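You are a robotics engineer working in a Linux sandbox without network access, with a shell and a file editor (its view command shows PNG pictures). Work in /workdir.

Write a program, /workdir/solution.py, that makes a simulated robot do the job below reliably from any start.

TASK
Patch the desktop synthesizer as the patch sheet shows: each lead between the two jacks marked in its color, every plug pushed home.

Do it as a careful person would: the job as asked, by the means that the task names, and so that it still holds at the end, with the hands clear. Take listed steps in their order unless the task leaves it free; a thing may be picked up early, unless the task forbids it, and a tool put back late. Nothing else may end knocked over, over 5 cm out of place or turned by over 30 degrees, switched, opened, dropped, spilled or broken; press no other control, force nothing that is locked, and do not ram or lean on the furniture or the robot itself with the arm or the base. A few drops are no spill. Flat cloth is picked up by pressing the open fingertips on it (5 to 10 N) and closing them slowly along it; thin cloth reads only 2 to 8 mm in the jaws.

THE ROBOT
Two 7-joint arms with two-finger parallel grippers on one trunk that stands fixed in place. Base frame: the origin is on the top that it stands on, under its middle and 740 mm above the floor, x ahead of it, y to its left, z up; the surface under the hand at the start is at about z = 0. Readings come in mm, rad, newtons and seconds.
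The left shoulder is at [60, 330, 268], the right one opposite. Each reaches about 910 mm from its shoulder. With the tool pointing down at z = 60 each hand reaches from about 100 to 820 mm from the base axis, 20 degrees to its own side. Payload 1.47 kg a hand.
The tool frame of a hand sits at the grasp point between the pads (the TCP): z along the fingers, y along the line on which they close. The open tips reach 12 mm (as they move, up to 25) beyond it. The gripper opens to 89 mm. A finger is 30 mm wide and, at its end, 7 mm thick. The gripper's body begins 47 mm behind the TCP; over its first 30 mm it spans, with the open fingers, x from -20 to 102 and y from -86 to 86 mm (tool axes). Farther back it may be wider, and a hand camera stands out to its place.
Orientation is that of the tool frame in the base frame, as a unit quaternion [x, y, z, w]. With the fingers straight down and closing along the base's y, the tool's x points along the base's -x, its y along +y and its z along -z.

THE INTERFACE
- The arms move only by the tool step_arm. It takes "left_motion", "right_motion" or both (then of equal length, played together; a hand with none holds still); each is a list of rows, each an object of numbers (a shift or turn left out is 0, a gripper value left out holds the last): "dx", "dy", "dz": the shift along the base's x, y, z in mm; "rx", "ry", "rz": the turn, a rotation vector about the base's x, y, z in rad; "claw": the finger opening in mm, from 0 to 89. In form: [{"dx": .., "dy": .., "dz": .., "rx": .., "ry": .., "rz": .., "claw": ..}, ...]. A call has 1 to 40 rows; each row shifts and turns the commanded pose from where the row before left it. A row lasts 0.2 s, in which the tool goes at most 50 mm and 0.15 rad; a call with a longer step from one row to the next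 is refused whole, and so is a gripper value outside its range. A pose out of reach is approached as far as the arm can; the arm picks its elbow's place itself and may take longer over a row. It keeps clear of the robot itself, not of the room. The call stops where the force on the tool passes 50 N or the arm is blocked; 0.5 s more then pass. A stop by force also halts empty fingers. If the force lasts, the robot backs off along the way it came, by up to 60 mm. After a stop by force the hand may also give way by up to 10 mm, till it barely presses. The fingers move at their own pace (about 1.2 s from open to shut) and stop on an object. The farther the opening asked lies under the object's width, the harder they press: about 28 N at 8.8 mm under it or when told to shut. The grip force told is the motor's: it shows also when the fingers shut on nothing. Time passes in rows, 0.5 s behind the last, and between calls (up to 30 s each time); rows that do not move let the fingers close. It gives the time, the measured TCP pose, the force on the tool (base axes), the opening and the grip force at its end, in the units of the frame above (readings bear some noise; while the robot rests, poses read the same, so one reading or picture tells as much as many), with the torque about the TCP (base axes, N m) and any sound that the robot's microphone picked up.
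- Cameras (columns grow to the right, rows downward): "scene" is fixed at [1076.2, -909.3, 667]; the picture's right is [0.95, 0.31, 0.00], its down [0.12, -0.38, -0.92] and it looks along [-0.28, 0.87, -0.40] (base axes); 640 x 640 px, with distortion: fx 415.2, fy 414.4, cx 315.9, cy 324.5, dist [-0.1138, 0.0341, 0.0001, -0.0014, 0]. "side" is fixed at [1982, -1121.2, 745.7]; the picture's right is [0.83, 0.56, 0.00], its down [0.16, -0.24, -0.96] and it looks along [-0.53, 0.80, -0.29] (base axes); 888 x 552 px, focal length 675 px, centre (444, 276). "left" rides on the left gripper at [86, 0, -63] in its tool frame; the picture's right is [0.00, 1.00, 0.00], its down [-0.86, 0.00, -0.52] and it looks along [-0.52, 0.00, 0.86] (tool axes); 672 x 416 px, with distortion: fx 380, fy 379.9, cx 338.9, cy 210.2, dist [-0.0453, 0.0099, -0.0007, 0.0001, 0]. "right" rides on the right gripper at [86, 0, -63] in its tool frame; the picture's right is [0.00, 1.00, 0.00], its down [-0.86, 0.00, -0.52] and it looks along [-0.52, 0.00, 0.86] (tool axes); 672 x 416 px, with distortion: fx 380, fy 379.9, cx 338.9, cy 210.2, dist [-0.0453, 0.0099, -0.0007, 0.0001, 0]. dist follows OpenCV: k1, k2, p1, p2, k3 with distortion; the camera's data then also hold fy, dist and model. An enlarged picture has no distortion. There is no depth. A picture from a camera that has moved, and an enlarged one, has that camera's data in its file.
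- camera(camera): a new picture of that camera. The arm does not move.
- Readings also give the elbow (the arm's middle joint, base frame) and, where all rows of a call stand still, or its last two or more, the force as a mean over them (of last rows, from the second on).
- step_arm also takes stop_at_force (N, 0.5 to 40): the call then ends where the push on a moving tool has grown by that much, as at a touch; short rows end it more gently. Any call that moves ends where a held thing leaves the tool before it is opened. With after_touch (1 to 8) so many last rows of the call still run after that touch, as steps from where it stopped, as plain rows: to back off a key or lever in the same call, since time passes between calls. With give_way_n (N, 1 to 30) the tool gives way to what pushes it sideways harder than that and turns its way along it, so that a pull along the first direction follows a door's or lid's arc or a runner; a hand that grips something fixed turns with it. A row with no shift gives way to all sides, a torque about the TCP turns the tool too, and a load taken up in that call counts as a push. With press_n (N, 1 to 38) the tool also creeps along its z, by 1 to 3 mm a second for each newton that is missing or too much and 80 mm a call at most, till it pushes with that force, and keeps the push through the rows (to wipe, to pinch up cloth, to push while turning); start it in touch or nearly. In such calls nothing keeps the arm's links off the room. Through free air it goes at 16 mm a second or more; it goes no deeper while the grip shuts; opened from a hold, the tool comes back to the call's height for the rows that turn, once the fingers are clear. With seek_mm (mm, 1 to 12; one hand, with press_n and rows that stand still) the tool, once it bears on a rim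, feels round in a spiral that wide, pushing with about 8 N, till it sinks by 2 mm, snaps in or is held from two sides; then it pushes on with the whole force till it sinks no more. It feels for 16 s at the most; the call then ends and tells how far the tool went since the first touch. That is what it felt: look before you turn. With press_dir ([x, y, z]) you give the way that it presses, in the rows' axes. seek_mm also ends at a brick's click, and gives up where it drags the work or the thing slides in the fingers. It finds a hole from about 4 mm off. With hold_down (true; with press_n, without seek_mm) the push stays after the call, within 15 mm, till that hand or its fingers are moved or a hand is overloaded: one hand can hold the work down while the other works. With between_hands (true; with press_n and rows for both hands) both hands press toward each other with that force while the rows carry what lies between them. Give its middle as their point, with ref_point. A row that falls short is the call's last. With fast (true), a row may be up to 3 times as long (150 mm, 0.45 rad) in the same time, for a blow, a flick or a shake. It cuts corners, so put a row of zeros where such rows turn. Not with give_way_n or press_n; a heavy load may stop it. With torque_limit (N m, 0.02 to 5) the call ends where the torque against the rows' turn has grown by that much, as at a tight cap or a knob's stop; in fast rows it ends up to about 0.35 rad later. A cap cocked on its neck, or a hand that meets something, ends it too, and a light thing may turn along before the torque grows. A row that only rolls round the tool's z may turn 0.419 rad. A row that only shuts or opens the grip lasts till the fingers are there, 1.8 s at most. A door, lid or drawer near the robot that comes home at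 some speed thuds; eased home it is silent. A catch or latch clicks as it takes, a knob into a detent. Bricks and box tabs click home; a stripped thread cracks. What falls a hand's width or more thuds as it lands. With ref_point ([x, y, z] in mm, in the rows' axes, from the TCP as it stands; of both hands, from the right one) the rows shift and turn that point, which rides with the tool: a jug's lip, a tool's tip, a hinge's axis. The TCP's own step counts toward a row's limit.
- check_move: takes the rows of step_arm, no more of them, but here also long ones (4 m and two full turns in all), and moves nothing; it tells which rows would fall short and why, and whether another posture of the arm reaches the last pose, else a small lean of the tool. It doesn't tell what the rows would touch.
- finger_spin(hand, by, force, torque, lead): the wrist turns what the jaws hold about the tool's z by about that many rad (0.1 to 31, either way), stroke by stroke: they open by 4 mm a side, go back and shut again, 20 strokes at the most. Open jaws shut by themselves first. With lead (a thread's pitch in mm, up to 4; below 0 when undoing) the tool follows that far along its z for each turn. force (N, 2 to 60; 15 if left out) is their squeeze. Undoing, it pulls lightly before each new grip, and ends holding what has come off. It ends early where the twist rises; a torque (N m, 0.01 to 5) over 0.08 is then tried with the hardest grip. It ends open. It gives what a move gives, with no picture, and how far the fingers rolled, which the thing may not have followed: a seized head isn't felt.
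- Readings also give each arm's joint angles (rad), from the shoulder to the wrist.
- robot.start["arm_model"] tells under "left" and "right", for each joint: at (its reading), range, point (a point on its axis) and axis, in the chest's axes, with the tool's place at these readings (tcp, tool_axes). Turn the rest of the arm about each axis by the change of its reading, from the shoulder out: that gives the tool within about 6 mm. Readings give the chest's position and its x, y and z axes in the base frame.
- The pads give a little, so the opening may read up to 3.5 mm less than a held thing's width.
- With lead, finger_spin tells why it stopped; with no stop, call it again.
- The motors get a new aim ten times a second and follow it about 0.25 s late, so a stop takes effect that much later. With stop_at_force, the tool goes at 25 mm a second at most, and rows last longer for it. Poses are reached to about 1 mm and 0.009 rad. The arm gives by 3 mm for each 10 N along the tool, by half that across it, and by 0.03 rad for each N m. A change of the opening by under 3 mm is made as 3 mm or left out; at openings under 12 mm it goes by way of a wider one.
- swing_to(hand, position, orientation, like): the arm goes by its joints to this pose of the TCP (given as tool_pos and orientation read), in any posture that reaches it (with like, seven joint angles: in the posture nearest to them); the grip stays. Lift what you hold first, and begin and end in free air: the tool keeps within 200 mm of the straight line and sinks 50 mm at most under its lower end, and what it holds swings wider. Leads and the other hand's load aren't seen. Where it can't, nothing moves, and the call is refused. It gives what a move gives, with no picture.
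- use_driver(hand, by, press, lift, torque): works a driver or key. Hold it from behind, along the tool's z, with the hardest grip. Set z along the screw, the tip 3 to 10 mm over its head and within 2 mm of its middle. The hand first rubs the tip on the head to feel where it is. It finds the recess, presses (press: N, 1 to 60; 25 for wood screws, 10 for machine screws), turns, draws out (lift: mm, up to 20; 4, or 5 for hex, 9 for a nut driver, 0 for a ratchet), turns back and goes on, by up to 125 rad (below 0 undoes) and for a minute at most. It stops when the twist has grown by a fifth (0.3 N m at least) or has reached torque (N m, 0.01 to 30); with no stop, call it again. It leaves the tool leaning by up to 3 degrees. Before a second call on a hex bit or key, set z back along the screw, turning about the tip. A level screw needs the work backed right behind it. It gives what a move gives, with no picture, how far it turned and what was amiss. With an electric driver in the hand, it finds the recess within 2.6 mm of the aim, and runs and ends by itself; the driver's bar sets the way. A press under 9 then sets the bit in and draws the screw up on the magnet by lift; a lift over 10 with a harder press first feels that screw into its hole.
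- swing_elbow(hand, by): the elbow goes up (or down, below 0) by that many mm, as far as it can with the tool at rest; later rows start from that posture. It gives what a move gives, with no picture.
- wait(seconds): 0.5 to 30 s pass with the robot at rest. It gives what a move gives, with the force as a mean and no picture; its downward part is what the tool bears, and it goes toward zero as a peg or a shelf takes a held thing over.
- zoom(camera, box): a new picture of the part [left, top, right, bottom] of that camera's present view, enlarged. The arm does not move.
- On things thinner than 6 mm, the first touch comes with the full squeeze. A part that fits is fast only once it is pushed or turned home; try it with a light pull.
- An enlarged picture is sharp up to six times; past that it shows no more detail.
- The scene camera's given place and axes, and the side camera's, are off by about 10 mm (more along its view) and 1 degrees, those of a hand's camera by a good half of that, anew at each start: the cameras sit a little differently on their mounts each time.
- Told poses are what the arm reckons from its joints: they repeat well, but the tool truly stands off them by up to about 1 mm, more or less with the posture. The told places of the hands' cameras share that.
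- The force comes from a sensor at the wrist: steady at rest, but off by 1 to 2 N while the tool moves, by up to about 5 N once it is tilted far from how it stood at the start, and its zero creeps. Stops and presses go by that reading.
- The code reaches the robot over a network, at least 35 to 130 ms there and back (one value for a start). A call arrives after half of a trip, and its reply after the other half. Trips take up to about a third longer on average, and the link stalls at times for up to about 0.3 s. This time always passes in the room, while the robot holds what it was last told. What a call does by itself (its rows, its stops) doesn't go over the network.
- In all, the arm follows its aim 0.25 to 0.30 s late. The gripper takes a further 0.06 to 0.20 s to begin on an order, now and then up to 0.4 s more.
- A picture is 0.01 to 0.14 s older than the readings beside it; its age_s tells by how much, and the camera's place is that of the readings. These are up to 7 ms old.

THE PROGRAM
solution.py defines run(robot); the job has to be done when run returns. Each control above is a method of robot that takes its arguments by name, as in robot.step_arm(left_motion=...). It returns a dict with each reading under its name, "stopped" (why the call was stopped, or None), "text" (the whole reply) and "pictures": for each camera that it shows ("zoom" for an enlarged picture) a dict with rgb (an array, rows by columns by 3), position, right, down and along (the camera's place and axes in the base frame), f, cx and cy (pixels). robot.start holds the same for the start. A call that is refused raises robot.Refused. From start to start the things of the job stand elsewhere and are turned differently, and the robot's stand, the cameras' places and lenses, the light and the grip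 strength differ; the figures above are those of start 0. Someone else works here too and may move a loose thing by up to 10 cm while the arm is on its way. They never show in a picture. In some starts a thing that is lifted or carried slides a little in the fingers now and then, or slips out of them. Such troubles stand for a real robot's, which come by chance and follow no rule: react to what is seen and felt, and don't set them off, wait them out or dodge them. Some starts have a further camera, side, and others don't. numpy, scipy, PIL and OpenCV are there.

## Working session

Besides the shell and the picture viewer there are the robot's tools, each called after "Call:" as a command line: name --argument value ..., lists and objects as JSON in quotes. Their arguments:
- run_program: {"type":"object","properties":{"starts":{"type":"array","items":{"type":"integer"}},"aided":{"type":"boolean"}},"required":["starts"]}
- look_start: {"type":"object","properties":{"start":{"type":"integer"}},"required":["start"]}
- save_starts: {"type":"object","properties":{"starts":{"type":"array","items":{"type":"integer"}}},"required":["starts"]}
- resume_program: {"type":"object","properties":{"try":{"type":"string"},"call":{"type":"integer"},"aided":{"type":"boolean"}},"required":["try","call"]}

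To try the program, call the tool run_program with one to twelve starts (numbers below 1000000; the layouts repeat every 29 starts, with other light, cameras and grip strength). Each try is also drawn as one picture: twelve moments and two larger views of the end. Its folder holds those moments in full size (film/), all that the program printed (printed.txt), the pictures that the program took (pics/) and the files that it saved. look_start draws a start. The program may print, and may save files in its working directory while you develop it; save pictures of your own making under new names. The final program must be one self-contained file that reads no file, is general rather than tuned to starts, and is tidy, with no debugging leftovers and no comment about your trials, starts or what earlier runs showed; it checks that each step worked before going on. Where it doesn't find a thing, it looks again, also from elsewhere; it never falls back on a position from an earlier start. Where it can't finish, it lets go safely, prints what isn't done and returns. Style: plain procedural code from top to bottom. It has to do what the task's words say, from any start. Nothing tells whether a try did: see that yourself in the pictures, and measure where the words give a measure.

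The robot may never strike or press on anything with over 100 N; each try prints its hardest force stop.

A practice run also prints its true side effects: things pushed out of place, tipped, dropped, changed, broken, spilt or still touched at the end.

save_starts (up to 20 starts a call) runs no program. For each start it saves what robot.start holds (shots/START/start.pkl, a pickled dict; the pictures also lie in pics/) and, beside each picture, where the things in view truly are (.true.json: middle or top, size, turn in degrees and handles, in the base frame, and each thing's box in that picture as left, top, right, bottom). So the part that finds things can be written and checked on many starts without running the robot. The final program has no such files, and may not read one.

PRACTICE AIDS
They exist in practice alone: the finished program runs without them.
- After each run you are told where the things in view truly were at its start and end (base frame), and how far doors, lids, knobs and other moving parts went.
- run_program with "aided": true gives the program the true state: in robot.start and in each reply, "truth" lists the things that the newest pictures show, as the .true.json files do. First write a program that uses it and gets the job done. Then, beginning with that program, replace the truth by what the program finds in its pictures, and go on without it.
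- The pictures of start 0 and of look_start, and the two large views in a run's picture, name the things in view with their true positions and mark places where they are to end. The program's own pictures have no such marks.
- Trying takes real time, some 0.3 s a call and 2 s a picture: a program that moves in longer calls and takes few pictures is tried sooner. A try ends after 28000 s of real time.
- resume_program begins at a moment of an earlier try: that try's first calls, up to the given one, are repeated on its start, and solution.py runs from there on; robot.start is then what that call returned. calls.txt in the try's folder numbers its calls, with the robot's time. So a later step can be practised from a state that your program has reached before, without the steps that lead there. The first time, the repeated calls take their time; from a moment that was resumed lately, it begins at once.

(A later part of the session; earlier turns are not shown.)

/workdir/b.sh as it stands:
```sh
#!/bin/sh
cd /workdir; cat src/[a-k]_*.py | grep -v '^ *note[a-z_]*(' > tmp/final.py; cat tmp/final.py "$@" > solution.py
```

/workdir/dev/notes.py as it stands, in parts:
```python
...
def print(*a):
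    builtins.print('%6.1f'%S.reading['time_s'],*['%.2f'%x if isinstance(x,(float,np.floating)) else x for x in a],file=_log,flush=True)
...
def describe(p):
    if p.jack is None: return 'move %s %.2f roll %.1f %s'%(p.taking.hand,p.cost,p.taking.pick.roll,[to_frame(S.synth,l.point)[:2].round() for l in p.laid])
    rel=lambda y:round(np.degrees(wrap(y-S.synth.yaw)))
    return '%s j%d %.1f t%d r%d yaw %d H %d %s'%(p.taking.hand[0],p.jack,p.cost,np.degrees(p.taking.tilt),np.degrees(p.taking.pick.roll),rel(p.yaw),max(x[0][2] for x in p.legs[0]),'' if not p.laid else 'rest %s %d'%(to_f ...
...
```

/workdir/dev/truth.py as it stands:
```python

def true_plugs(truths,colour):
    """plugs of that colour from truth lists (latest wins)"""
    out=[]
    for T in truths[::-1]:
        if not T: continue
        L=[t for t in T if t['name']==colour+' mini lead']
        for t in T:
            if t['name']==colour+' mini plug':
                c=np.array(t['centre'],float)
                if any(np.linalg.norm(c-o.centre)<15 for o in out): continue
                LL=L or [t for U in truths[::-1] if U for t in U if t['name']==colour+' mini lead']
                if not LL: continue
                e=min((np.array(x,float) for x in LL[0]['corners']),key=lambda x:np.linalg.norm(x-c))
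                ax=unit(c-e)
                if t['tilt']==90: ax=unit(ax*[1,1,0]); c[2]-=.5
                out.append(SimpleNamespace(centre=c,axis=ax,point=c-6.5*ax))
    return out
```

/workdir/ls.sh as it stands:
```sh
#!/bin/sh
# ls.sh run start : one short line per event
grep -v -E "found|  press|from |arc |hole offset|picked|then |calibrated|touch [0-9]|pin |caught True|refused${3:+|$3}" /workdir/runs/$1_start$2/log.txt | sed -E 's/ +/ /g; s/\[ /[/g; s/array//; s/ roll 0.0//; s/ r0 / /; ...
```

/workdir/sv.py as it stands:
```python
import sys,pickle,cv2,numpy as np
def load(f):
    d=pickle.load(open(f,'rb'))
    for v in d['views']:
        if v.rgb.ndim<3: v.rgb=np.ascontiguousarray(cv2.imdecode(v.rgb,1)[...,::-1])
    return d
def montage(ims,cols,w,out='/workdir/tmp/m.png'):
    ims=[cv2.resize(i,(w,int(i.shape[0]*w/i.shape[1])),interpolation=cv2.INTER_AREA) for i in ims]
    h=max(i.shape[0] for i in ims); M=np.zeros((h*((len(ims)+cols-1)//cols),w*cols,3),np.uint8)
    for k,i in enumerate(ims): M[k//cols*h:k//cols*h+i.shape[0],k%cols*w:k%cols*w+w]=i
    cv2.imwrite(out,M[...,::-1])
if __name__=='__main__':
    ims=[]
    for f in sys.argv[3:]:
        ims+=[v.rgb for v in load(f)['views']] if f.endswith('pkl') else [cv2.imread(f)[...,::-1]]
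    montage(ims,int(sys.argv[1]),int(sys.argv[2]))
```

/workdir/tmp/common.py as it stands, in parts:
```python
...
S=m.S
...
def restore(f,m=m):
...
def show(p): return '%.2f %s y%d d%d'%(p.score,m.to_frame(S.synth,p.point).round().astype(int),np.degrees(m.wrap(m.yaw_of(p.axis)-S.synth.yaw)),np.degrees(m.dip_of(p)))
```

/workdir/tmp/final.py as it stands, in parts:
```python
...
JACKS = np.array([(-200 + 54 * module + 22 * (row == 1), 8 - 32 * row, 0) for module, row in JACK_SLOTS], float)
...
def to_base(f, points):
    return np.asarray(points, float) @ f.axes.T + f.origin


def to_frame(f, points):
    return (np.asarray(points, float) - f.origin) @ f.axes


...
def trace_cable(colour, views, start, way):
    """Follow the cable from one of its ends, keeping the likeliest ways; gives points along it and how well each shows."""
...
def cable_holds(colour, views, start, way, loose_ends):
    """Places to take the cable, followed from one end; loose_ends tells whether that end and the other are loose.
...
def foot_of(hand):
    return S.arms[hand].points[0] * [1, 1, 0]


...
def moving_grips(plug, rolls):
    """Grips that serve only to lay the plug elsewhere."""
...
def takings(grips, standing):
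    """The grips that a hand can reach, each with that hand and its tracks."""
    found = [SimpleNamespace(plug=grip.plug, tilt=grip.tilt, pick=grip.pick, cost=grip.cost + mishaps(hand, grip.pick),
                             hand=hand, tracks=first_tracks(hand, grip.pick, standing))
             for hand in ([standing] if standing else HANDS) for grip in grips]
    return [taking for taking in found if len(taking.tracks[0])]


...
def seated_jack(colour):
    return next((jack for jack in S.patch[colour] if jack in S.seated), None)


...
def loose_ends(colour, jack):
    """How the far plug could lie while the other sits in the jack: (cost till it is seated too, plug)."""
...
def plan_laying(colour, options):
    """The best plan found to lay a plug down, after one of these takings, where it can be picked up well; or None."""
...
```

View /workdir/tmp/m.png

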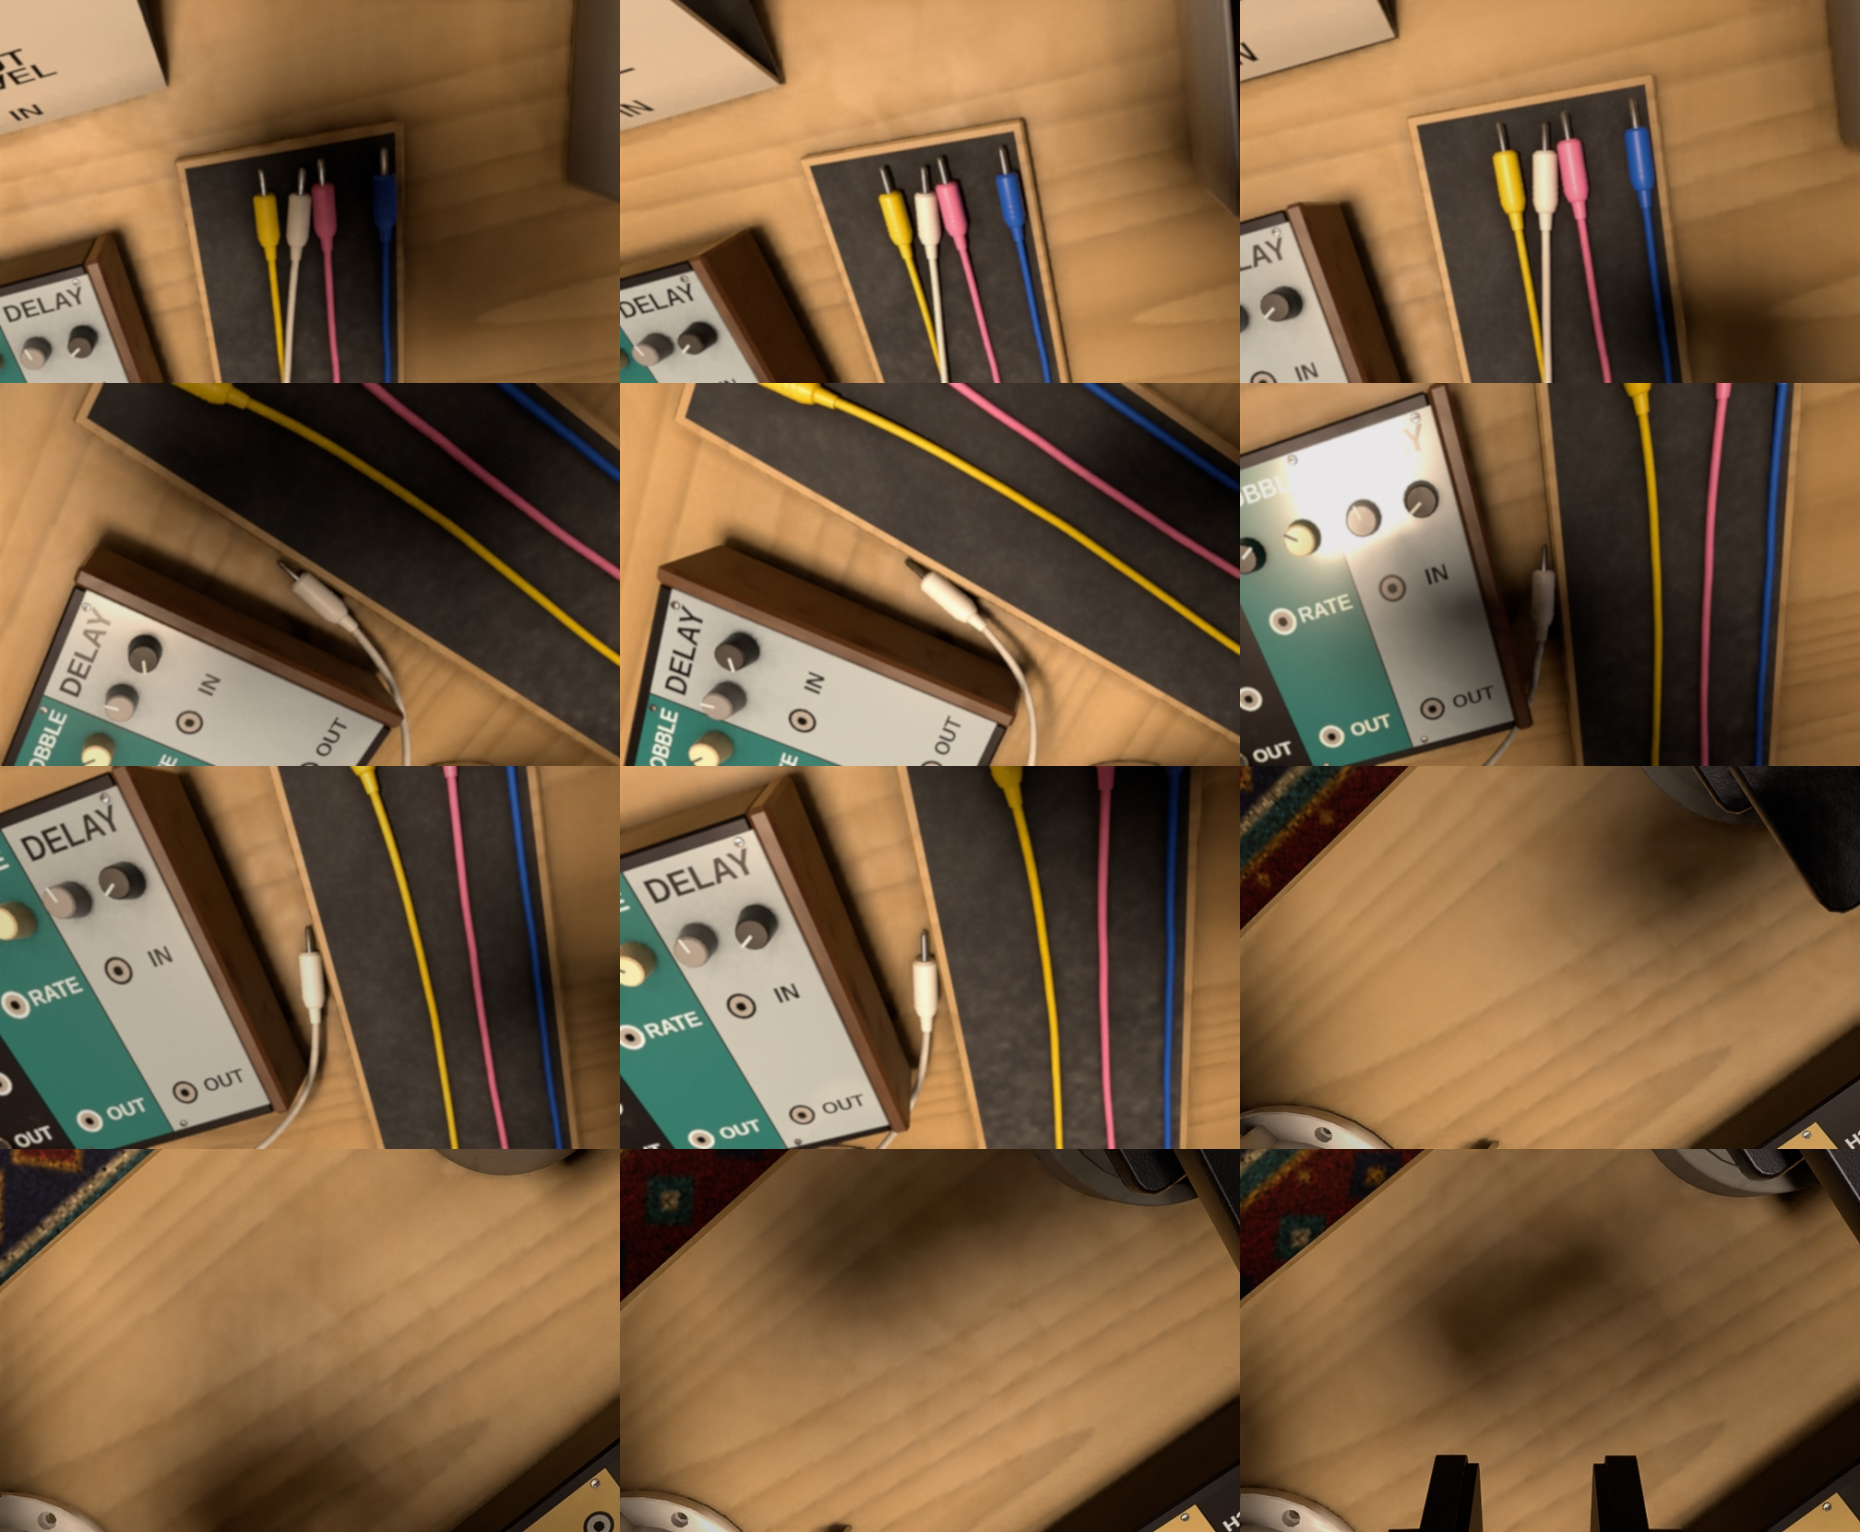

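```bash
cd /workdir && cat tmp/c2.py; for s in 325 328 334 346; do echo "== $s"; ./ls.sh 034 $s 'rock|sideways' | grep -E -B3 -A12 "pink plug is not" | head -40; done
```

```text
from common import *
m.note=print
for f,c in zip(sys.argv[1::2],sys.argv[2::2]):
    d=restore(f); V=d['views']; S.hand='right'
    S.lying[c]=m.likeliest(c,m.find_plugs(c,V,d['centre'],290)) if 'centre' in d else S.lying[c]
    m.look_round=lambda t,tw:V if tw<0 else []
    for h in m.HANDS: S.reading[h+'_joint angles']=m.PARKED
    t=time.time()
    try: H=m.find_holds(c)
    except m.Setback as e: print(f,e); continue
    print(f[5:],c,m.loose_count(c),[show(p) for p in S.lying[c]],'holds',*["%d %s" % (h.beyond, m.to_frame(S.synth, h.point).round()) for h in H],'%.0fs'%(time.time()-t))
    p=m.best_laying(c,H,None); print('  ',p and (p.taking.plug.beyond,m.describe(p),max(s.place[2] for s in p.legs[0]).round(),m.to_frame(S.synth,p.mark.place).round()),'%.0fs'%(time.time()-t))
== 325
1074 seen 0.93 [335 77 -34] yaw 91 dip -2 off 3 
1202 == pink 7
1202 pink l j9 0 t55 yaw -120 H 135 
1234 ! the pink plug is not where it was
1234 == fail_pink 7
1286 pink l j9 0 t52 yaw 140 H 135 
1309 seen 0.97 [14 -140 -33] yaw 128 dip 34 off 0 
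1370 == pink 8
1370 green r j7 5 t55 yaw 60 H 345 rest [-278 -164 -32] -150
1402 seen 0.92 [-334 48 -35] yaw 91 dip -2 off 4 
1495 == green 9
1495 green r j10 1 t55 yaw 160 H 225 
1521 seen 0.95 [-237 -171 -40] yaw 174 dip -18 off 42 
1521 green move right 4.44 [([-294., 18])]
1547 touched at [-0 0 4]
1549 SOUND ['heard: thud']
== 328
1068 seen 0.95 [332 -249 -35] yaw -92 dip 1 off 4 
1216 == pink 7
1216 pink l j9 0 t55 yaw -120 H 135 
1247 ! the pink plug is not where it was
1247 == fail_pink 7
1300 pink r j9 4 t66 r-31 yaw -180 H 135 
1315 seen 0.97 [15 -142 -40 ] yaw 141 dip 18 off 0 
1355 holds 46 [50 -163 -28] 118 [87 -149 27] 150 [90 -125 48]
1355 ! no way to take the pink lead
1355 == fail_pink 7
1415 pink move right 4.93 roll -0 [([-46., -189])]
1432 seen 0.98 [15 -142 -39] yaw 142 dip 17 off 0 
1468 holds 46 [51 -165 -31] 128 [89 -141 33] 160 [90 -115 52]
1468 cable pink 160.00 move right 6.45 roll 0 [([-46., -189])]
1510 == pink 7
1543 pink l j9 1 t55 yaw -140 H 135 
== 334
1700 seen 0.95 [321 -252 -34] yaw -92 dip -1 off 1 
1833 == pink 7
1833 pink l j9 0 t55 yaw -120 H 135 
1863 ! the pink plug is not where it was
1863 == fail_pink 7
1918 holds 118 [74 -155 28] 144 [78 -133 47]
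1918 ! no way to take the pink lead
1918 == fail_pink 7
1969 pink move right 6.68 roll -0 [([-123., -30])]
1987 seen 0.98 [14 -141 -41 ] yaw 135 dip 18 off 3 
2022 holds 118 [74 -153 30] 144 [77 -130 47]
2022 ! no way to take the pink lead
2022 == fail_pink 7
2124 holds 46 [47 -170 -30] 104 [72 -159 23] 142 [77 -138 46] 168 [79 -109 61]
2124 cable pink 168.00 move left 5.43 [([-46., -189])]
2149 == pink 7
== 346
1558 seen 0.86 [348 49 -35] yaw 88 dip -2 off 1 
1677 == pink 7
1677 pink l j9 0 t55 yaw -120 H 135 
1705 ! the pink plug is not where it was
1705 == fail_pink 7
1812 holds 46 [50 -167 -30] 118 [86 -152 23] 150 [88 -128 44]
1812 ! no way to take the pink lead
1812 == fail_pink 7
1861 pink r j9 4 t66 r-33 yaw -180 H 135 
1874 seen 0.98 [15 -142 -39] yaw 137 dip 17 off 0 
1936 == pink 8
1936 green r j7 4 t55 yaw 60 H 345 rest [-294 -130 -32] -160
1956 seen 0.94 [-323 58 -36] yaw 84 dip -2 off 0 
2043 == green 9
2043 green r j10 1 t55 yaw 160 H 225 
2061 seen 0.88 [-241 -153 -44 ] yaw 158 dip 1 off 59 
```

```bash
cd /workdir && for s in 325 328 334 346; do ./ls.sh 034 $s 'rock|sideways' | grep -E "pink [lr] j14|purple|pink mo" | grep -v == | head; done; ls runs/034_start346/s1[5-7]* runs/034_start328/s1[0-3]*; python3 sv.py 2 800 runs/034_start346/s1677_pink.jpg runs/034_start328/s1216_pink.jpg runs/034_start345/s2926_pink.jpg runs/034_start345/s2272*.jpg 2>&1 | tail -1; ls runs/034_start345/s2*
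```

```text
823 purple r j13 4 t54 yaw 20 H 345 rest [-68 -157 -41] -130
949 purple l j12 0 t55 yaw -120 H 172 
1042 pink r j14 4 t55 yaw 60 H 540 rest [-73 -162 -41] -140
803 purple r j13 3 t55 yaw 20 H 345 rest [-68 -157 -41] -130
945 purple l j12 0 t55 yaw -120 H 172 
1037 pink r j14 3 t55 yaw 60 H 470 rest [-73 -162 -41] -140
1415 pink move right 4.93 roll -0 [([-46., -189])]
1446 purple r j13 3 t55 yaw 20 H 345 rest [-68 -157 -41] -130
1581 purple l j12 0 t55 yaw -120 H 172 
1671 pink r j14 3 t55 yaw 60 H 540 rest [-73 -162 -41] -140
1969 pink move right 6.68 roll -0 [([-123., -30])]
1023 purple r j13 3 t55 yaw 20 H 345 rest [-38 -178 -41] -120
1148 purple l j12 0 t55 yaw -120 H 172 
1210 cable purple 104.00 move left 2.97 [([-38., -178])]
1290 purple l j12 0 t36 yaw -100 H 172 
1332 cable purple 126.00 move left 4.28 [([-95., -130])]
1437 purple r j12 2 t55 r-15 yaw -160 H 172 
1518 pink r j14 4 t54 yaw 60 H 470 rest [-73 -162 -41] -140
1541 pink r j14 4 t54 yaw 60 H 540 rest [-73 -162 -41] -140
runs/034_start328/s1037_purple.jpg
runs/034_start328/s1216_pink.jpg
runs/034_start328/s1247_fail_pink.jpg
runs/034_start328/s1355_fail_pink.jpg
runs/034_start346/s1518_purple.jpg
runs/034_start346/s1677_pink.jpg
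runs/034_start346/s1705_fail_pink.jpg
TypeError: 'NoneType' object is not subscriptable
runs/034_start345/s2060_hooked.jpg
runs/034_start345/s2064_hooked.jpg
runs/034_start345/s2068_hooked.jpg
runs/034_start345/s2072_hooked.jpg
runs/034_start345/s2076_hooked.jpg
runs/034_start345/s2088_blue.jpg
runs/034_start345/s2236_purple.jpg
runs/034_start345/s2318_felt.jpg
runs/034_start345/s2319_fail_purple.jpg
runs/034_start345/s2321_felt.jpg
runs/034_start345/s2516_purple.jpg
runs/034_start345/s2727_fail_pink.jpg
runs/034_start345/s2916_hooked.jpg
runs/034_start345/s2926_pink.jpg
runs/034_start345/s2947_fail_pink.jpg
```

```bash
cd /workdir && python3 sv.py 2 800 runs/034_start346/s1677_pink.jpg runs/034_start328/s1216_pink.jpg runs/034_start345/s2926_pink.jpg runs/034_start345/s2236_purple.jpg
```

```text
(no output)
```

View /workdir/tmp/m.png

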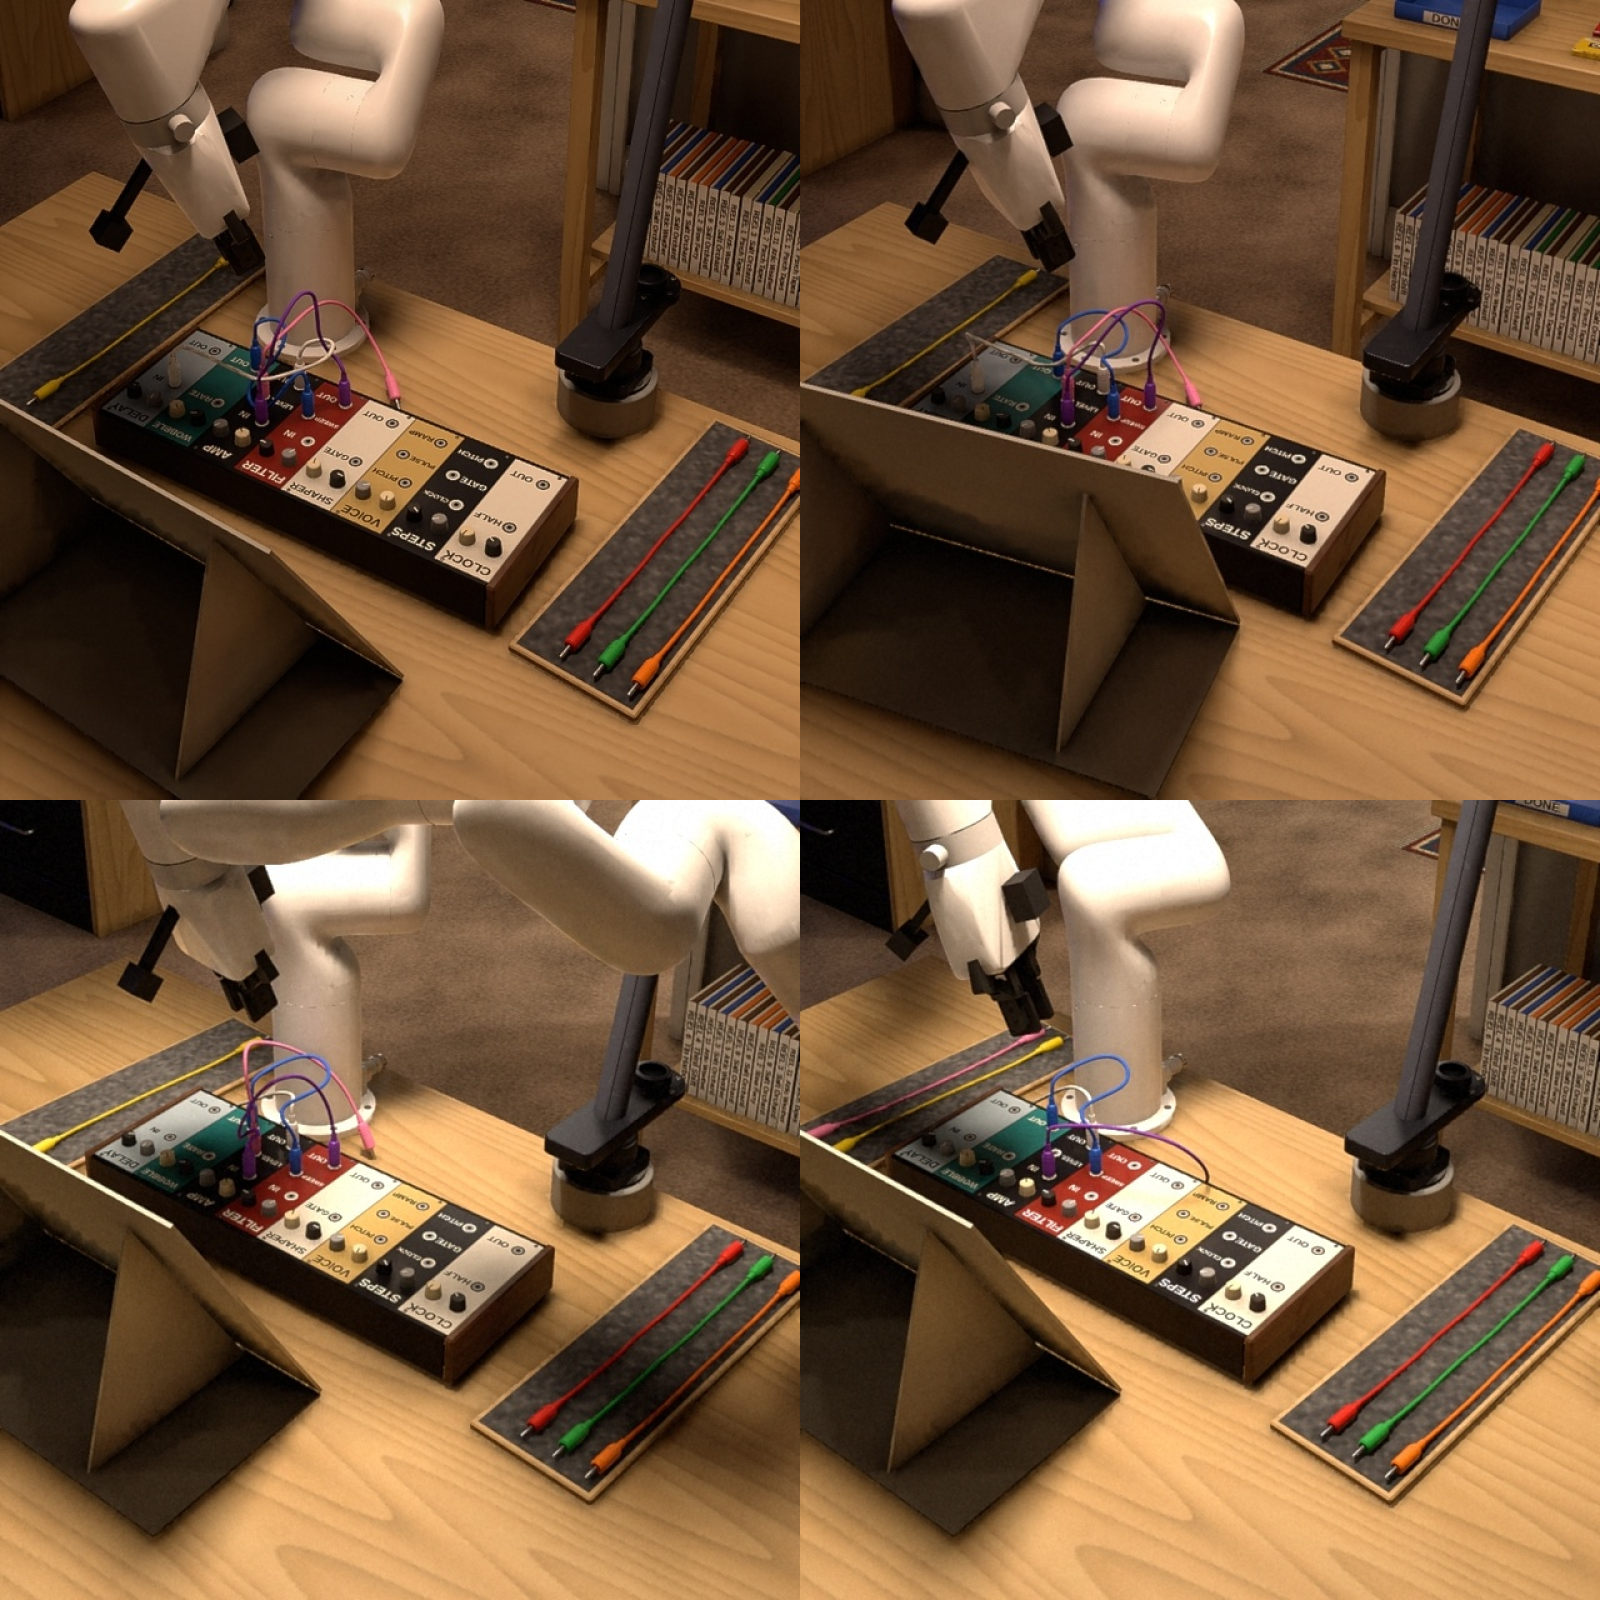

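```bash
cd /workdir && ./b.sh dev/truth.py && cat > tmp/c3.py <<'E'
from common import *
import collections
m.note=print
for f,c in zip(sys.argv[1::2],sys.argv[2::2]):
    d=restore(f); V=d['views']; S.hand='right'
    m.look_round=lambda t,tw:V if tw<0 else []
    for h in m.HANDS: S.reading[h+'_joint angles']=m.PARKED
    t=time.time()
    print(f[5:],c,'feet',m.to_frame(S.synth,[m.foot_of(h) for h in m.HANDS]+[[0,0,0]])[:,:2].round().tolist(),[show(p) for p in S.lying[c]])
    ends=[(m.to_base(S.synth, m.JACKS[m.seated_jack(c)] + 35 * m.UP), m.UP, (False, True))]+[(plug.point - m.POINT_TO_CABLE * plug.axis, -plug.axis, (True, False)) for plug in S.lying[c]]
    for e in ends:
        P,sh=m.trace_cable(c,V,e[0],e[1]); print('  trace',m.to_frame(S.synth,P[::3]).round().astype(int).tolist(),(10*sh[::3]).round().astype(int).tolist())
    H=[h for e in ends for h in m.cable_holds(c,V,*e)][::2]+S.lying[c]
    for h in H:
        g=m.moving_grips(h,m.ROLLS); T=m.takings(g,None)
        p=m.plan_laying(c,T) if T else None
        print('  ',h.beyond,m.to_frame(S.synth,h.point).round(),'grips',len(g),'takings',collections.Counter(t.hand[0] for t in T),p and m.describe(p))
    print('  places',[(round(k,1),m.to_frame(S.synth,p.point)[:2].round().tolist()) for k,p in m.loose_ends(c,m.seated_jack(c))],'%.0fs'%(time.time()-t))
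E
python3 tmp/c3.py runs/034_start345/views/3049_cable.pkl pink runs/034_start328/views/1355_cable.pkl pink runs/034_start345/views/1317_cable.pkl white
```

```text
034_start345/views/3049_cable.pkl pink feet [[-516.0, -150.0], [143.0, -181.0], [-189.0, -226.0]] ['0.76 [  47 -145  -25] y-175 d65']
  trace [[92, -24, 35], [94, -24, 59], [108, -31, 77], [122, -47, 89], [128, -68, 92], [124, -90, 83], [111, -108, 72], [98, -124, 61], [88, -134, 42], [81, -144, 21], [70, -149, 1]] [0, 10, 10, 10, 8, 9, 10, 8, 10, 8, 9]
  trace [[56, -144, -5], [67, -142, 16], [79, -138, 36], [93, -129, 53], [106, -114, 67], [119, -97, 77], [126, -77, 88], [127, -54, 89], [113, -37, 81], [102, -27, 63], [93, -22, 41]] [0, 9, 8, 9, 8, 9, 8, 10, 10, 10, 10]
   168.0 [127. -76.  82.] grips 30 takings Counter({'r': 7, 'l': 4}) move right 7.20 roll 0.3 [array([304.,  13.])]
   152.0 [124. -90.  75.] grips 30 takings Counter() None
   136.0 [ 116. -102.   68.] grips 30 takings Counter() None
   120.0 [ 107. -113.   60.] grips 30 takings Counter() None
   104.0 [  98. -124.   53.] grips 30 takings Counter() None
   102.0 [  97. -125.   51.] grips 30 takings Counter() None
   118.0 [ 106. -114.   59.] grips 30 takings Counter() None
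   134.0 [ 116. -103.   65.] grips 30 takings Counter() None
   150.0 [122. -91.  73.] grips 30 takings Counter() None
   166.0 [126. -77.  80.] grips 30 takings Counter({'r': 7, 'l': 3}) move right 7.23 roll 0.3 [array([304.,  13.])]
   0 [  47. -145.  -25.] grips 30 takings Counter() None
  places [(np.float64(2.5), [307.0, -24.0]), (np.float64(2.0), [304.0, 13.0]), (np.float64(2.3), [294.0, 50.0]), (np.float64(2.4), [-94.0, -132.0]), (np.float64(0.9), [-73.0, -162.0]), (np.float64(1.9), [-46.0, -189.0]), (np.float64(13.8), [257.0, -162.0]), (np.float64(12.8), [278.0, -132.0]), (np.float64(4.9), [294.0, -98.0]), (np.float64(3.3), [304.0, -61.0]), (np.float64(3.2), [-123.0, -30.0])] 26s
034_start328/views/1355_cable.pkl pink feet [[-511.0, -169.0], [148.0, -199.0], [-184.0, -244.0]] ['0.97 [  16 -143  -40] y141 d18']
  trace [[92, -24, 35], [89, -32, 57], [86, -52, 69], [87, -75, 74], [88, -99, 70], [90, -119, 57], [89, -137, 42], [85, -154, 25], [76, -167, 8], [63, -170, -12], [48, -167, -30]] [0, 10, 10, 10, 10, 10, 10, 10, 10, 10, 10]
  trace [[32, -156, -33], [51, -164, -21], [68, -169, -5], [80, -162, 14], [86, -149, 33], [89, -131, 48], [89, -109, 58], [85, -86, 64], [85, -62, 64], [87, -41, 55], [90, -26, 37]] [0, 10, 10, 10, 10, 10, 10, 10, 10, 10, 10]
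   168.0 [  89. -106.   58.] grips 30 takings Counter({'r': 8, 'l': 5}) move left 5.34 roll -0.0 [array([ -46., -189.])]
   152.0 [  90. -119.   49.] grips 30 takings Counter({'r': 2}) move right 6.00 roll 0.6 [array([ -46., -189.])]
   136.0 [  89. -131.   39.] grips 30 takings Counter() None
   120.0 [  89. -143.   28.] grips 30 takings Counter() None
   104.0 [  85. -154.   17.] grips 30 takings Counter() None
   54.0 [  57. -166.  -24.] grips 30 takings Counter() None
   134.0 [  88. -138.   36.] grips 30 takings Counter() None
   150.0 [  89. -124.   43.] grips 30 takings Counter() None
   166.0 [  89. -109.   50.] grips 30 takings Counter({'r': 7, 'l': 4}) move right 6.50 roll 0.6 [array([ -46., -189.])]
   0 [  16. -143.  -40.] grips 16 takings Counter({'r': 1}) None
  places [(np.float64(5.0), [307.0, -24.0]), (np.float64(5.8), [304.0, 13.0]), (np.float64(5.5), [294.0, 50.0]), (np.float64(2.2), [-94.0, -132.0]), (np.float64(0.9), [-73.0, -162.0]), (np.float64(1.4), [-46.0, -189.0]), (np.float64(14.7), [257.0, -162.0]), (np.float64(14.6), [278.0, -132.0]), (np.float64(5.7), [294.0, -98.0]), (np.float64(4.9), [304.0, -61.0]), (np.float64(3.2), [-123.0, -30.0])] 23s
034_start345/views/1317_cable.pkl white feet [[-516.0, -151.0], [143.0, -181.0], [-189.0, -226.0]] ['0.79 [246 -29 -36] y72 d12']
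  trace [[70, -56, 35], [76, -56, 58], [95, -63, 69], [115, -73, 63], [134, -82, 51], [149, -90, 35], [166, -97, 19], [187, -97, 8], [201, -98, -11], [207, -104, -33], [196, -116, -50]] [0, 10, 9, 10, 8, 10, 9, 9, 10, 8, 5]
  trace [[240, -49, -32], [231, -71, -27], [216, -87, -18], [199, -99, -8], [179, -100, 5], [162, -97, 22], [145, -90, 37], [128, -80, 51], [107, -72, 58], [86, -62, 54], [69, -57, 37]] [0, 2, 7, 10, 10, 10, 9, 10, 10, 10, 9]
   168.0 [139. -85.  38.] grips 30 takings Counter({'r': 4}) move right 8.33 roll 0.6 [array([272.,  18.])]
   152.0 [149. -90.  27.] grips 30 takings Counter() None
   136.0 [159. -96.  16.] grips 30 takings Counter() None
   120.0 [173. -97.   8.] grips 30 takings Counter() None
   104.0 [187. -97.  -0.] grips 16 takings Counter() None
   94.0 [199. -99. -16.] grips 10 takings Counter() None
   110.0 [ 185. -101.   -7.] grips 18 takings Counter() None
   126.0 [ 172. -100.    2.] grips 24 takings Counter() None
   142.0 [162. -97.  14.] grips 30 takings Counter() None
   158.0 [150. -92.  23.] grips 30 takings Counter() None
   0 [246. -29. -36.] grips 12 takings Counter({'r': 6}) move right 5.16 roll 0.3 [array([272.,  18.])]
  places [(np.float64(4.3), [285.0, -56.0]), (np.float64(3.5), [282.0, -19.0]), (np.float64(3.4), [272.0, 18.0]), (np.float64(4.9), [256.0, 51.0]), (np.float64(3.0), [-132.0, -130.0]), (np.float64(3.5), [-116.0, -164.0]), (np.float64(4.2), [-95.0, -194.0]), (np.float64(12.9), [256.0, -164.0]), (np.float64(12.9), [272.0, -130.0]), (np.float64(7.9), [282.0, -93.0]), (np.float64(6.2), [-145.0, -30.0])] 21s
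```

```bash
cd /workdir && ./ls.sh 034 344 'rock|sideways' | sed -n 1,200p | awk '$1>1400' | head -70; cat tmp/jz.py; ls runs/034_start344/*.jpg | tail -14 | xargs -n1 basename | tr '\n' ' '; ls runs/034_start344/views | tail -22 | tr '\n' ' '
```

```text
1436 yellow r j3 1 t55 yaw -60 H 225 
1447 seen 0.90 [135 -139 -41] yaw -42 dip 18 off 1 
1535 == yellow 6
1535 green move left 5.80 [([-368., 177])]
1566 seen 0.92 [-366 54 -35] yaw 89 dip -2 off 0 
1603 == green 6
1603 green l j10 3 t55 yaw 160 H 540 rest [181 -130 -41] -40
1615 seen 0.89 [-366 177 -43] yaw 89 dip 2 off 1 
1746 == green 7
1746 green r j7 1 t55 yaw -80 H 225 
1766 seen 0.96 [187 -141 -41] yaw -43 dip 15 off 13 
1837 hooked 0 [-86 -65 13] F [-0 1 -0] the force on the tool changed by as much as was asked; the 
1837 == hooked 8
1840 hooked 1 [-87 -58 12] F [-0 2 0 ] the force on the tool changed by as much as was asked; the 
1840 == hooked 8
1844 hooked 2 [-88 -54 12] F [-0 1 0] the force on the tool changed by as much as was asked; the 
1844 == hooked 8
1847 hooked 3 [-88 -54 12] F [-0 2 0] the force on the tool changed by as much as was asked; the 
1847 == hooked 8
1857 == green 8
1857 pink l j14 3 t54 yaw 40 H 345 rest [-73 -162 -41] -140
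1884 seen 0.94 [318 86 -34] yaw 92 dip -4 off 3 
1989 == pink 9
1989 pink l j9 2 t55 r-16 yaw -60 H 217 
2001 seen 0.98 [-81 -173 -40] yaw -138 dip 4 off 15 
2074 == pink 10
2074 purple move left 6.10 [([-376., 169])]
2095 seen 0.90 [-302 54 -35] yaw 90 dip 0 off 1 
2134 == purple 10
2134 purple l j13 4 t55 yaw 160 H 540 rest [208 -157 -41] -50
2146 seen 0.86 [-375 167 -41] yaw 99 dip -1 off 1 
2279 == purple 11
2279 purple l j12 1 t55 yaw -40 H 215 
2296 seen 0.94 [216 -161 -39] yaw -63 dip 18 off 10 
2370 == purple 12
2370 blue l j17 3 t55 yaw 20 H 345 rest [-62 -164 -41] -150
2390 seen 0.89 [350 88 -36] yaw 92 dip -7 off 0 
2492 == blue 13
2492 blue l j11 2 t55 r-16 yaw -80 H 225 
2503 seen 0.92 [-72 -174 -39] yaw -146 dip 25 off 15 
2503 blue l j11 3 t55 r-15 yaw -80 H 225 
2519 STOP stopped in row 8 (left hand): the held thing left the tool; the commanded pose is now the measured one
2523 felt 1 14 [-65 -172 36] F [-0 0 -0] the held thing left the tool; the commanded pose is now the 
2523 == felt 13
2523 ! the fingers have no good hold of the plug (0 mm)
2523 == fail_blue 13
2633 holds 168 [49 -90 27]
2633 cable blue 168.00 move right 5.84 [([-62., -164])]
2672 == blue 13
2766 holds
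2766 ! no way to take the blue lead
2766 == fail_blue 13
2901 holds 40 [-19 -138 -44]
2901 cable blue 40.00 move left 4.07 [([326., 18])]
2962 == blue 13
2974 blue l j11 1 t55 yaw 80 H 225 
2986 seen 0.95 [321 3 -31] yaw -13 dip 16 off 1 
3062 stuck F [3 3 4] w11.2
3081 stuck F [8 6 4] w11.2
3101 == blue 14
3101 white l j18 2 t55 yaw 20 H 345 rest [40 -157 -41] -130
3118 seen 0.92 [265 -207 -37] yaw -88 dip 13 off 1 
3220 == white 15
3220 white l j15 1 t55 yaw -80 H 225 
3239 seen 0.88 [44 -100 -27 ] yaw -89 dip 54 off 57 
3306 == white 16
3329 All leads are patched.
"""jz.py JACK R pkls : crops round a jack"""
from common import *
j,R=int(sys.argv[1]),float(sys.argv[2]); ims=[]
for f in sys.argv[3:]:
    d=restore(f); P=m.to_base(S.synth,m.JACKS[j]+12*m.UP)
    for v in d['views']:
        if not m.in_picture(v,P): continue
        c=m.project(v,P); k=160/(R*v.f/np.linalg.norm(P-v.told[0]))
        ims.append(cv2.warpAffine(v.rgb,np.array([[k,0,160-c[0]*k],[0,k,160-c[1]*k]]),(320,320),flags=cv2.INTER_CUBIC))
montage(ims,min(5,len(ims)),320)
s1989_pink.jpg s2074_pink.jpg s2134_purple.jpg s2279_purple.jpg s2370_purple.jpg s2492_blue.jpg s2523_fail_blue.jpg s2523_felt.jpg s2672_blue.jpg s2766_fail_blue.jpg s2962_blue.jpg s3101_blue.jpg s3220_white.jpg s3306_white.jpg 2583_search.pkl 2606_search.pkl 2633_cable.pkl 2695_search.pkl 2719_search.pkl 2741_search.pkl 2766_cable.pkl 2797_check.pkl 2818_search.pkl 2841_search.pkl 2863_search.pkl 2901_cable.pkl 2974_search.pkl 2986_plug.pkl 3027_tip.pkl 3118_plug.pkl 3177_tip.pkl 3233_plug.pkl 3239_plug.pkl 3270_tip.pkl 3321_check.pkl tables.pkl 
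```

```bash
cd /workdir && R=runs/034_start344; python3 - <<'E'
import sys; sys.path.insert(0,'/workdir')
from sv import *
R='runs/034_start344/'
ims=[v.rgb for v in load(R+'views/3027_tip.pkl')['views']]
for n in('s1857_green.jpg','s2370_purple.jpg','s2962_blue.jpg','s3101_blue.jpg'):
    i=cv2.imread(R+n)[...,::-1]; h,w=i.shape[:2]; ims.append(i[int(.25*h):int(.75*h),int(.15*w):int(.75*w)])
montage(ims,3,600)
E
```

```text
(no output)
```

View /workdir/tmp/m.png

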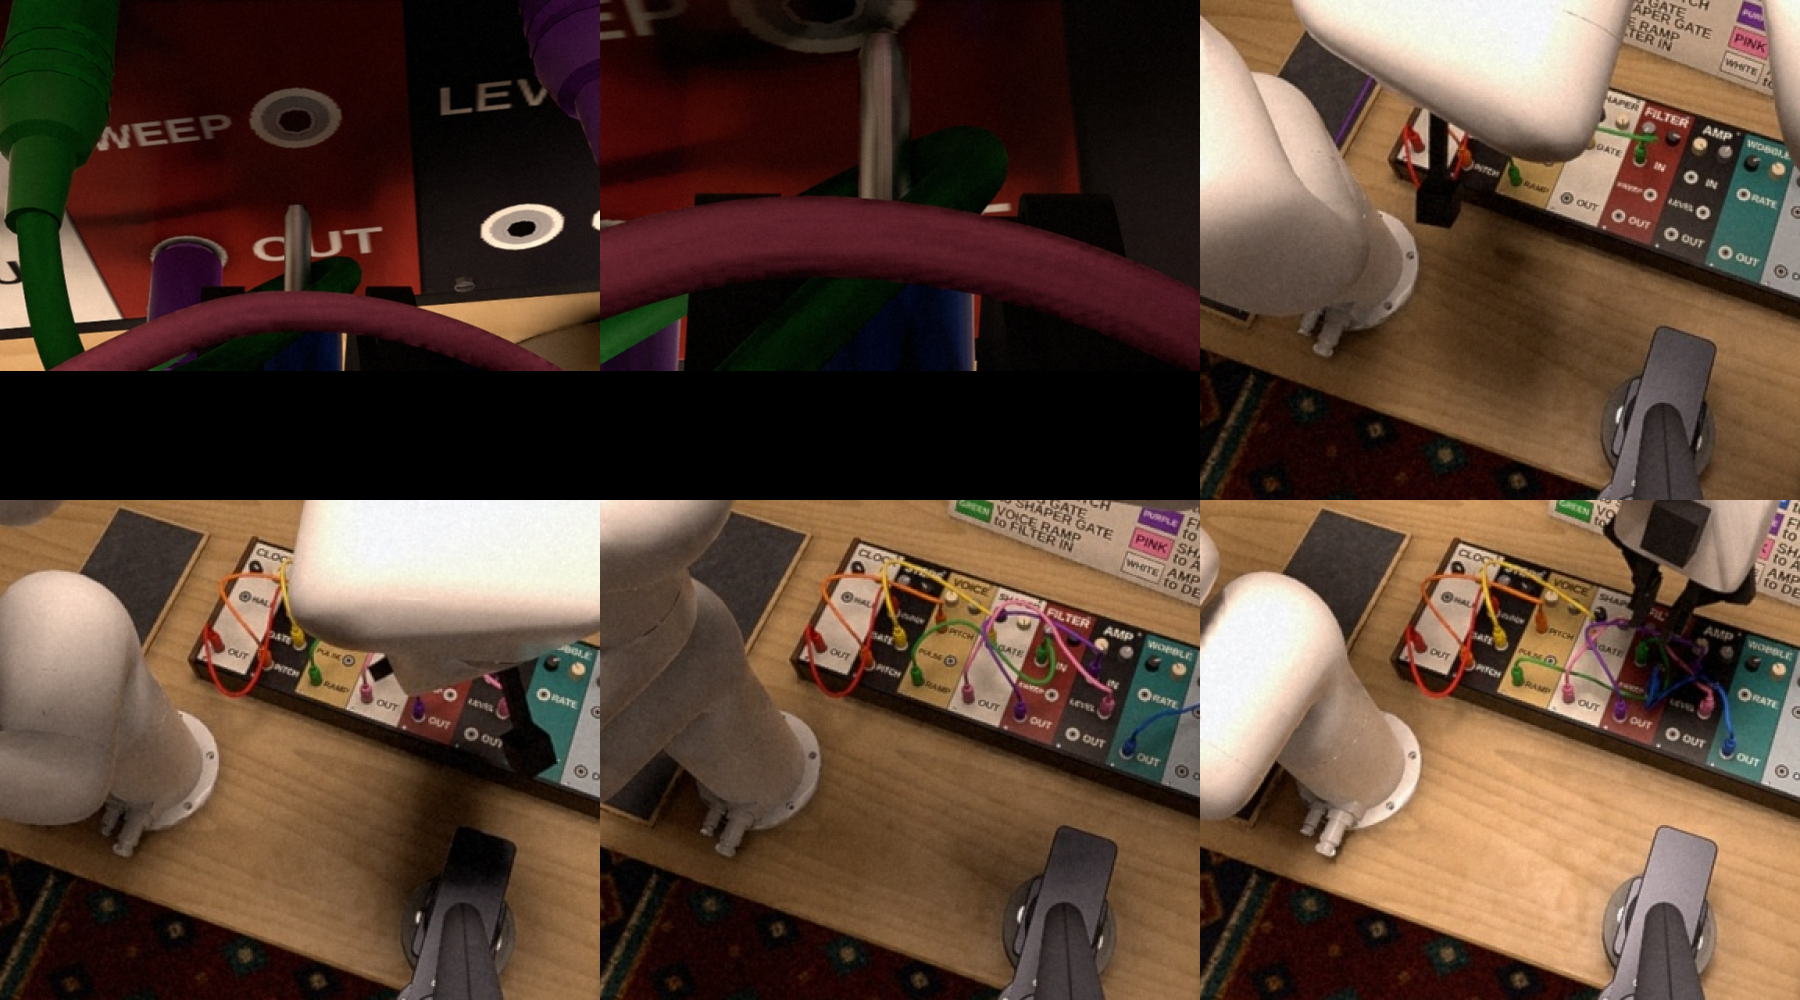

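```bash
cd /workdir && cat tmp/pr.py | head -30; python3 tmp/pr.py | tail -40 | cut -c1-260
```

```text
import re,glob,sys,numpy as np
for f in sorted(glob.glob('runs/03[14]_start*/log.txt')):
    seqs=[];cur=None;jack=None;k=0
    for l in open(f):
        w=l.replace('[',' ').replace(']',' ').split()
        if len(w)<2: continue
        m=re.search(r' [lr] j(\d+) ',l)
        if m: jack=int(m.group(1))
        if w[1]=='sideways': k=0
        if w[1]=='from': cur=dict(t=float(w[0]),j=jack,k=k,z0=float(w[2]),p=[]); seqs.append(cur); k+=1
        if w[1]=='press': cur['p'].append((float(w[2]),float(w[5]),w[6]=='True'))
    pk=[];odd=[];zs=[]
    for s in seqs:
        P=s['p']; i=next((i for i,p in enumerate(P) if p[2]),None)
        if i is None: odd.append('%d:j%d#%d NO %.0fN z%.0f>%.0f'%(s['t'],s['j'],s['k'],max([p[1] for p in P]+[0]),s['z0'],P[-1][0] if P else 0)); continue
        before=max([p[1] for p in P[:i]]+[0]); pk.append(before)
        if s['k']: odd.append('%d:j%d#%d %.0f>%.0fN dz%.1f'%(s['t'],s['j'],s['k'],before,P[i][1],P[max(i-1,0)][0]-P[-1][0]))
        else: zs.append((P[max(i-1,0)][0]-P[-1][0],P[-1][0],P[i][1]-before))
    zs=np.array(zs)
    print(f[14:17],'F',np.percentile(pk,[0,50,100]).round().astype(int),'dz',np.percentile(zs[:,0],[0,50,100]).round(1),'end',np.percentile(zs[:,1],[0,50,100]).round(1),*odd,sep=' ')
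290 F [ 8 16 26] dz [1.5 3.2 4.4] end [1.9 5.3 7.3]
291 F [ 8 14 21] dz [1.8 3.1 4.4] end [2.  4.8 7.8] 1026:j11#0 NO 30N z13>9 1044:j11#1 NO 17N z3>-1 1055:j11#2 17>14N dz3.1 1714:j7#0 NO 30N z17>9 1732:j7#1 18>18N dz1.3
292 F [ 8 13 20] dz [1.2 3.3 5. ] end [2.8 6.  7.7]
293 F [ 8 13 25] dz [1.4 2.9 4.3] end [1.4 5.2 8.1] 1931:j8#0 NO 31N z15>10 1948:j8#1 NO 43N z11>10 1966:j8#2 NO 41N z11>8
294 F [ 8 14 29] dz [1.6 2.7 4.4] end [2.2 4.5 6.3] 1966:j12#0 NO 31N z16>11 1983:j12#1 10>10N dz2.7
295 F [ 9 13 28] dz [2.  2.6 4.7] end [0.1 4.8 7. ]
298 F [12 15 24] dz [0.8 2.9 6.1] end [0.1 5.3 7.9]
300 F [11 20 25] dz [1.6 3.6 4.6] end [2.6 5.  7.9]
302 F [ 8 17 27] dz [1.5 3.4 4. ] end [1.6 3.9 6.1]
303 F [ 9 20 25] dz [1.4 2.8 4.5] end [2.  5.2 7.8]
307 F [ 8 17 23] dz [1.9 3.  4.5] end [3.  5.9 7.2] 2076:j18#0 NO 28N z17>-1 2099:j18#1 NO 40N z6>-1 2118:j18#2 NO 0N z-1>0
312 F [10 15 27] dz [1.4 3.9 4.8] end [3.5 4.8 6.4]
325 F [ 8 15 22] dz [1.9 2.9 4.1] end [1.8 6.4 7.2]
326 F [10 19 22] dz [1.5 3.8 5.2] end [3.1 6.1 8.6]
328 F [ 9 18 26] dz [1.7 3.4 5.2] end [2.2 4.7 6.2]
330 F [ 8 15 35] dz [1.5 3.  4.6] end [1.6 5.3 6.6] 341:j1#0 NO 34N z13>1 359:j1#1 35>40N dz0.1
333 F [ 9 18 22] dz [1.9 3.8 4.4] end [3.4 5.1 7.1]
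334 F [10 16 23] dz [1.5 2.7 4.7] end [2.3 5.2 8.1] 3059:j5#0 NO 30N z15>10 3078:j5#1 15>17N dz2.1
335 F [ 9 19 25] dz [1.4 3.2 5. ] end [2.9 5.1 7.2] 1861:j18#0 NO 29N z16>2 1883:j18#1 NO 13N z8>-1 1895:j18#2 10>12N dz2.2
337 F [ 8 17 25] dz [1.3 2.8 4.1] end [3.2 5.6 7.6]
338 F [10 16 30] dz [1.5 3.7 4.6] end [0.8 4.7 6.7] 1246:j14#0 NO 29N z16>3 1269:j14#1 10>11N dz2.4 1510:j12#0 NO 26N z19>-1 1533:j12#1 NO 0N z-1>0 1539:j12#2 NO 40N z16>-1 1565:j12#3 NO 21N z2>-0
344 F [10 20 24] dz [1.9 3.  4.2] end [0.6 4.9 7.4] 3044:j11#0 NO 30N z18>-0 3067:j11#1 NO 45N z6>1 3086:j11#2 22>24N dz1.1
345 F [ 9 19 22] dz [2.  3.3 4.1] end [4.4 5.3 6.6]
346 F [ 8 12 24] dz [1.7 2.6 4.5] end [1.6 5.  6.8]
```

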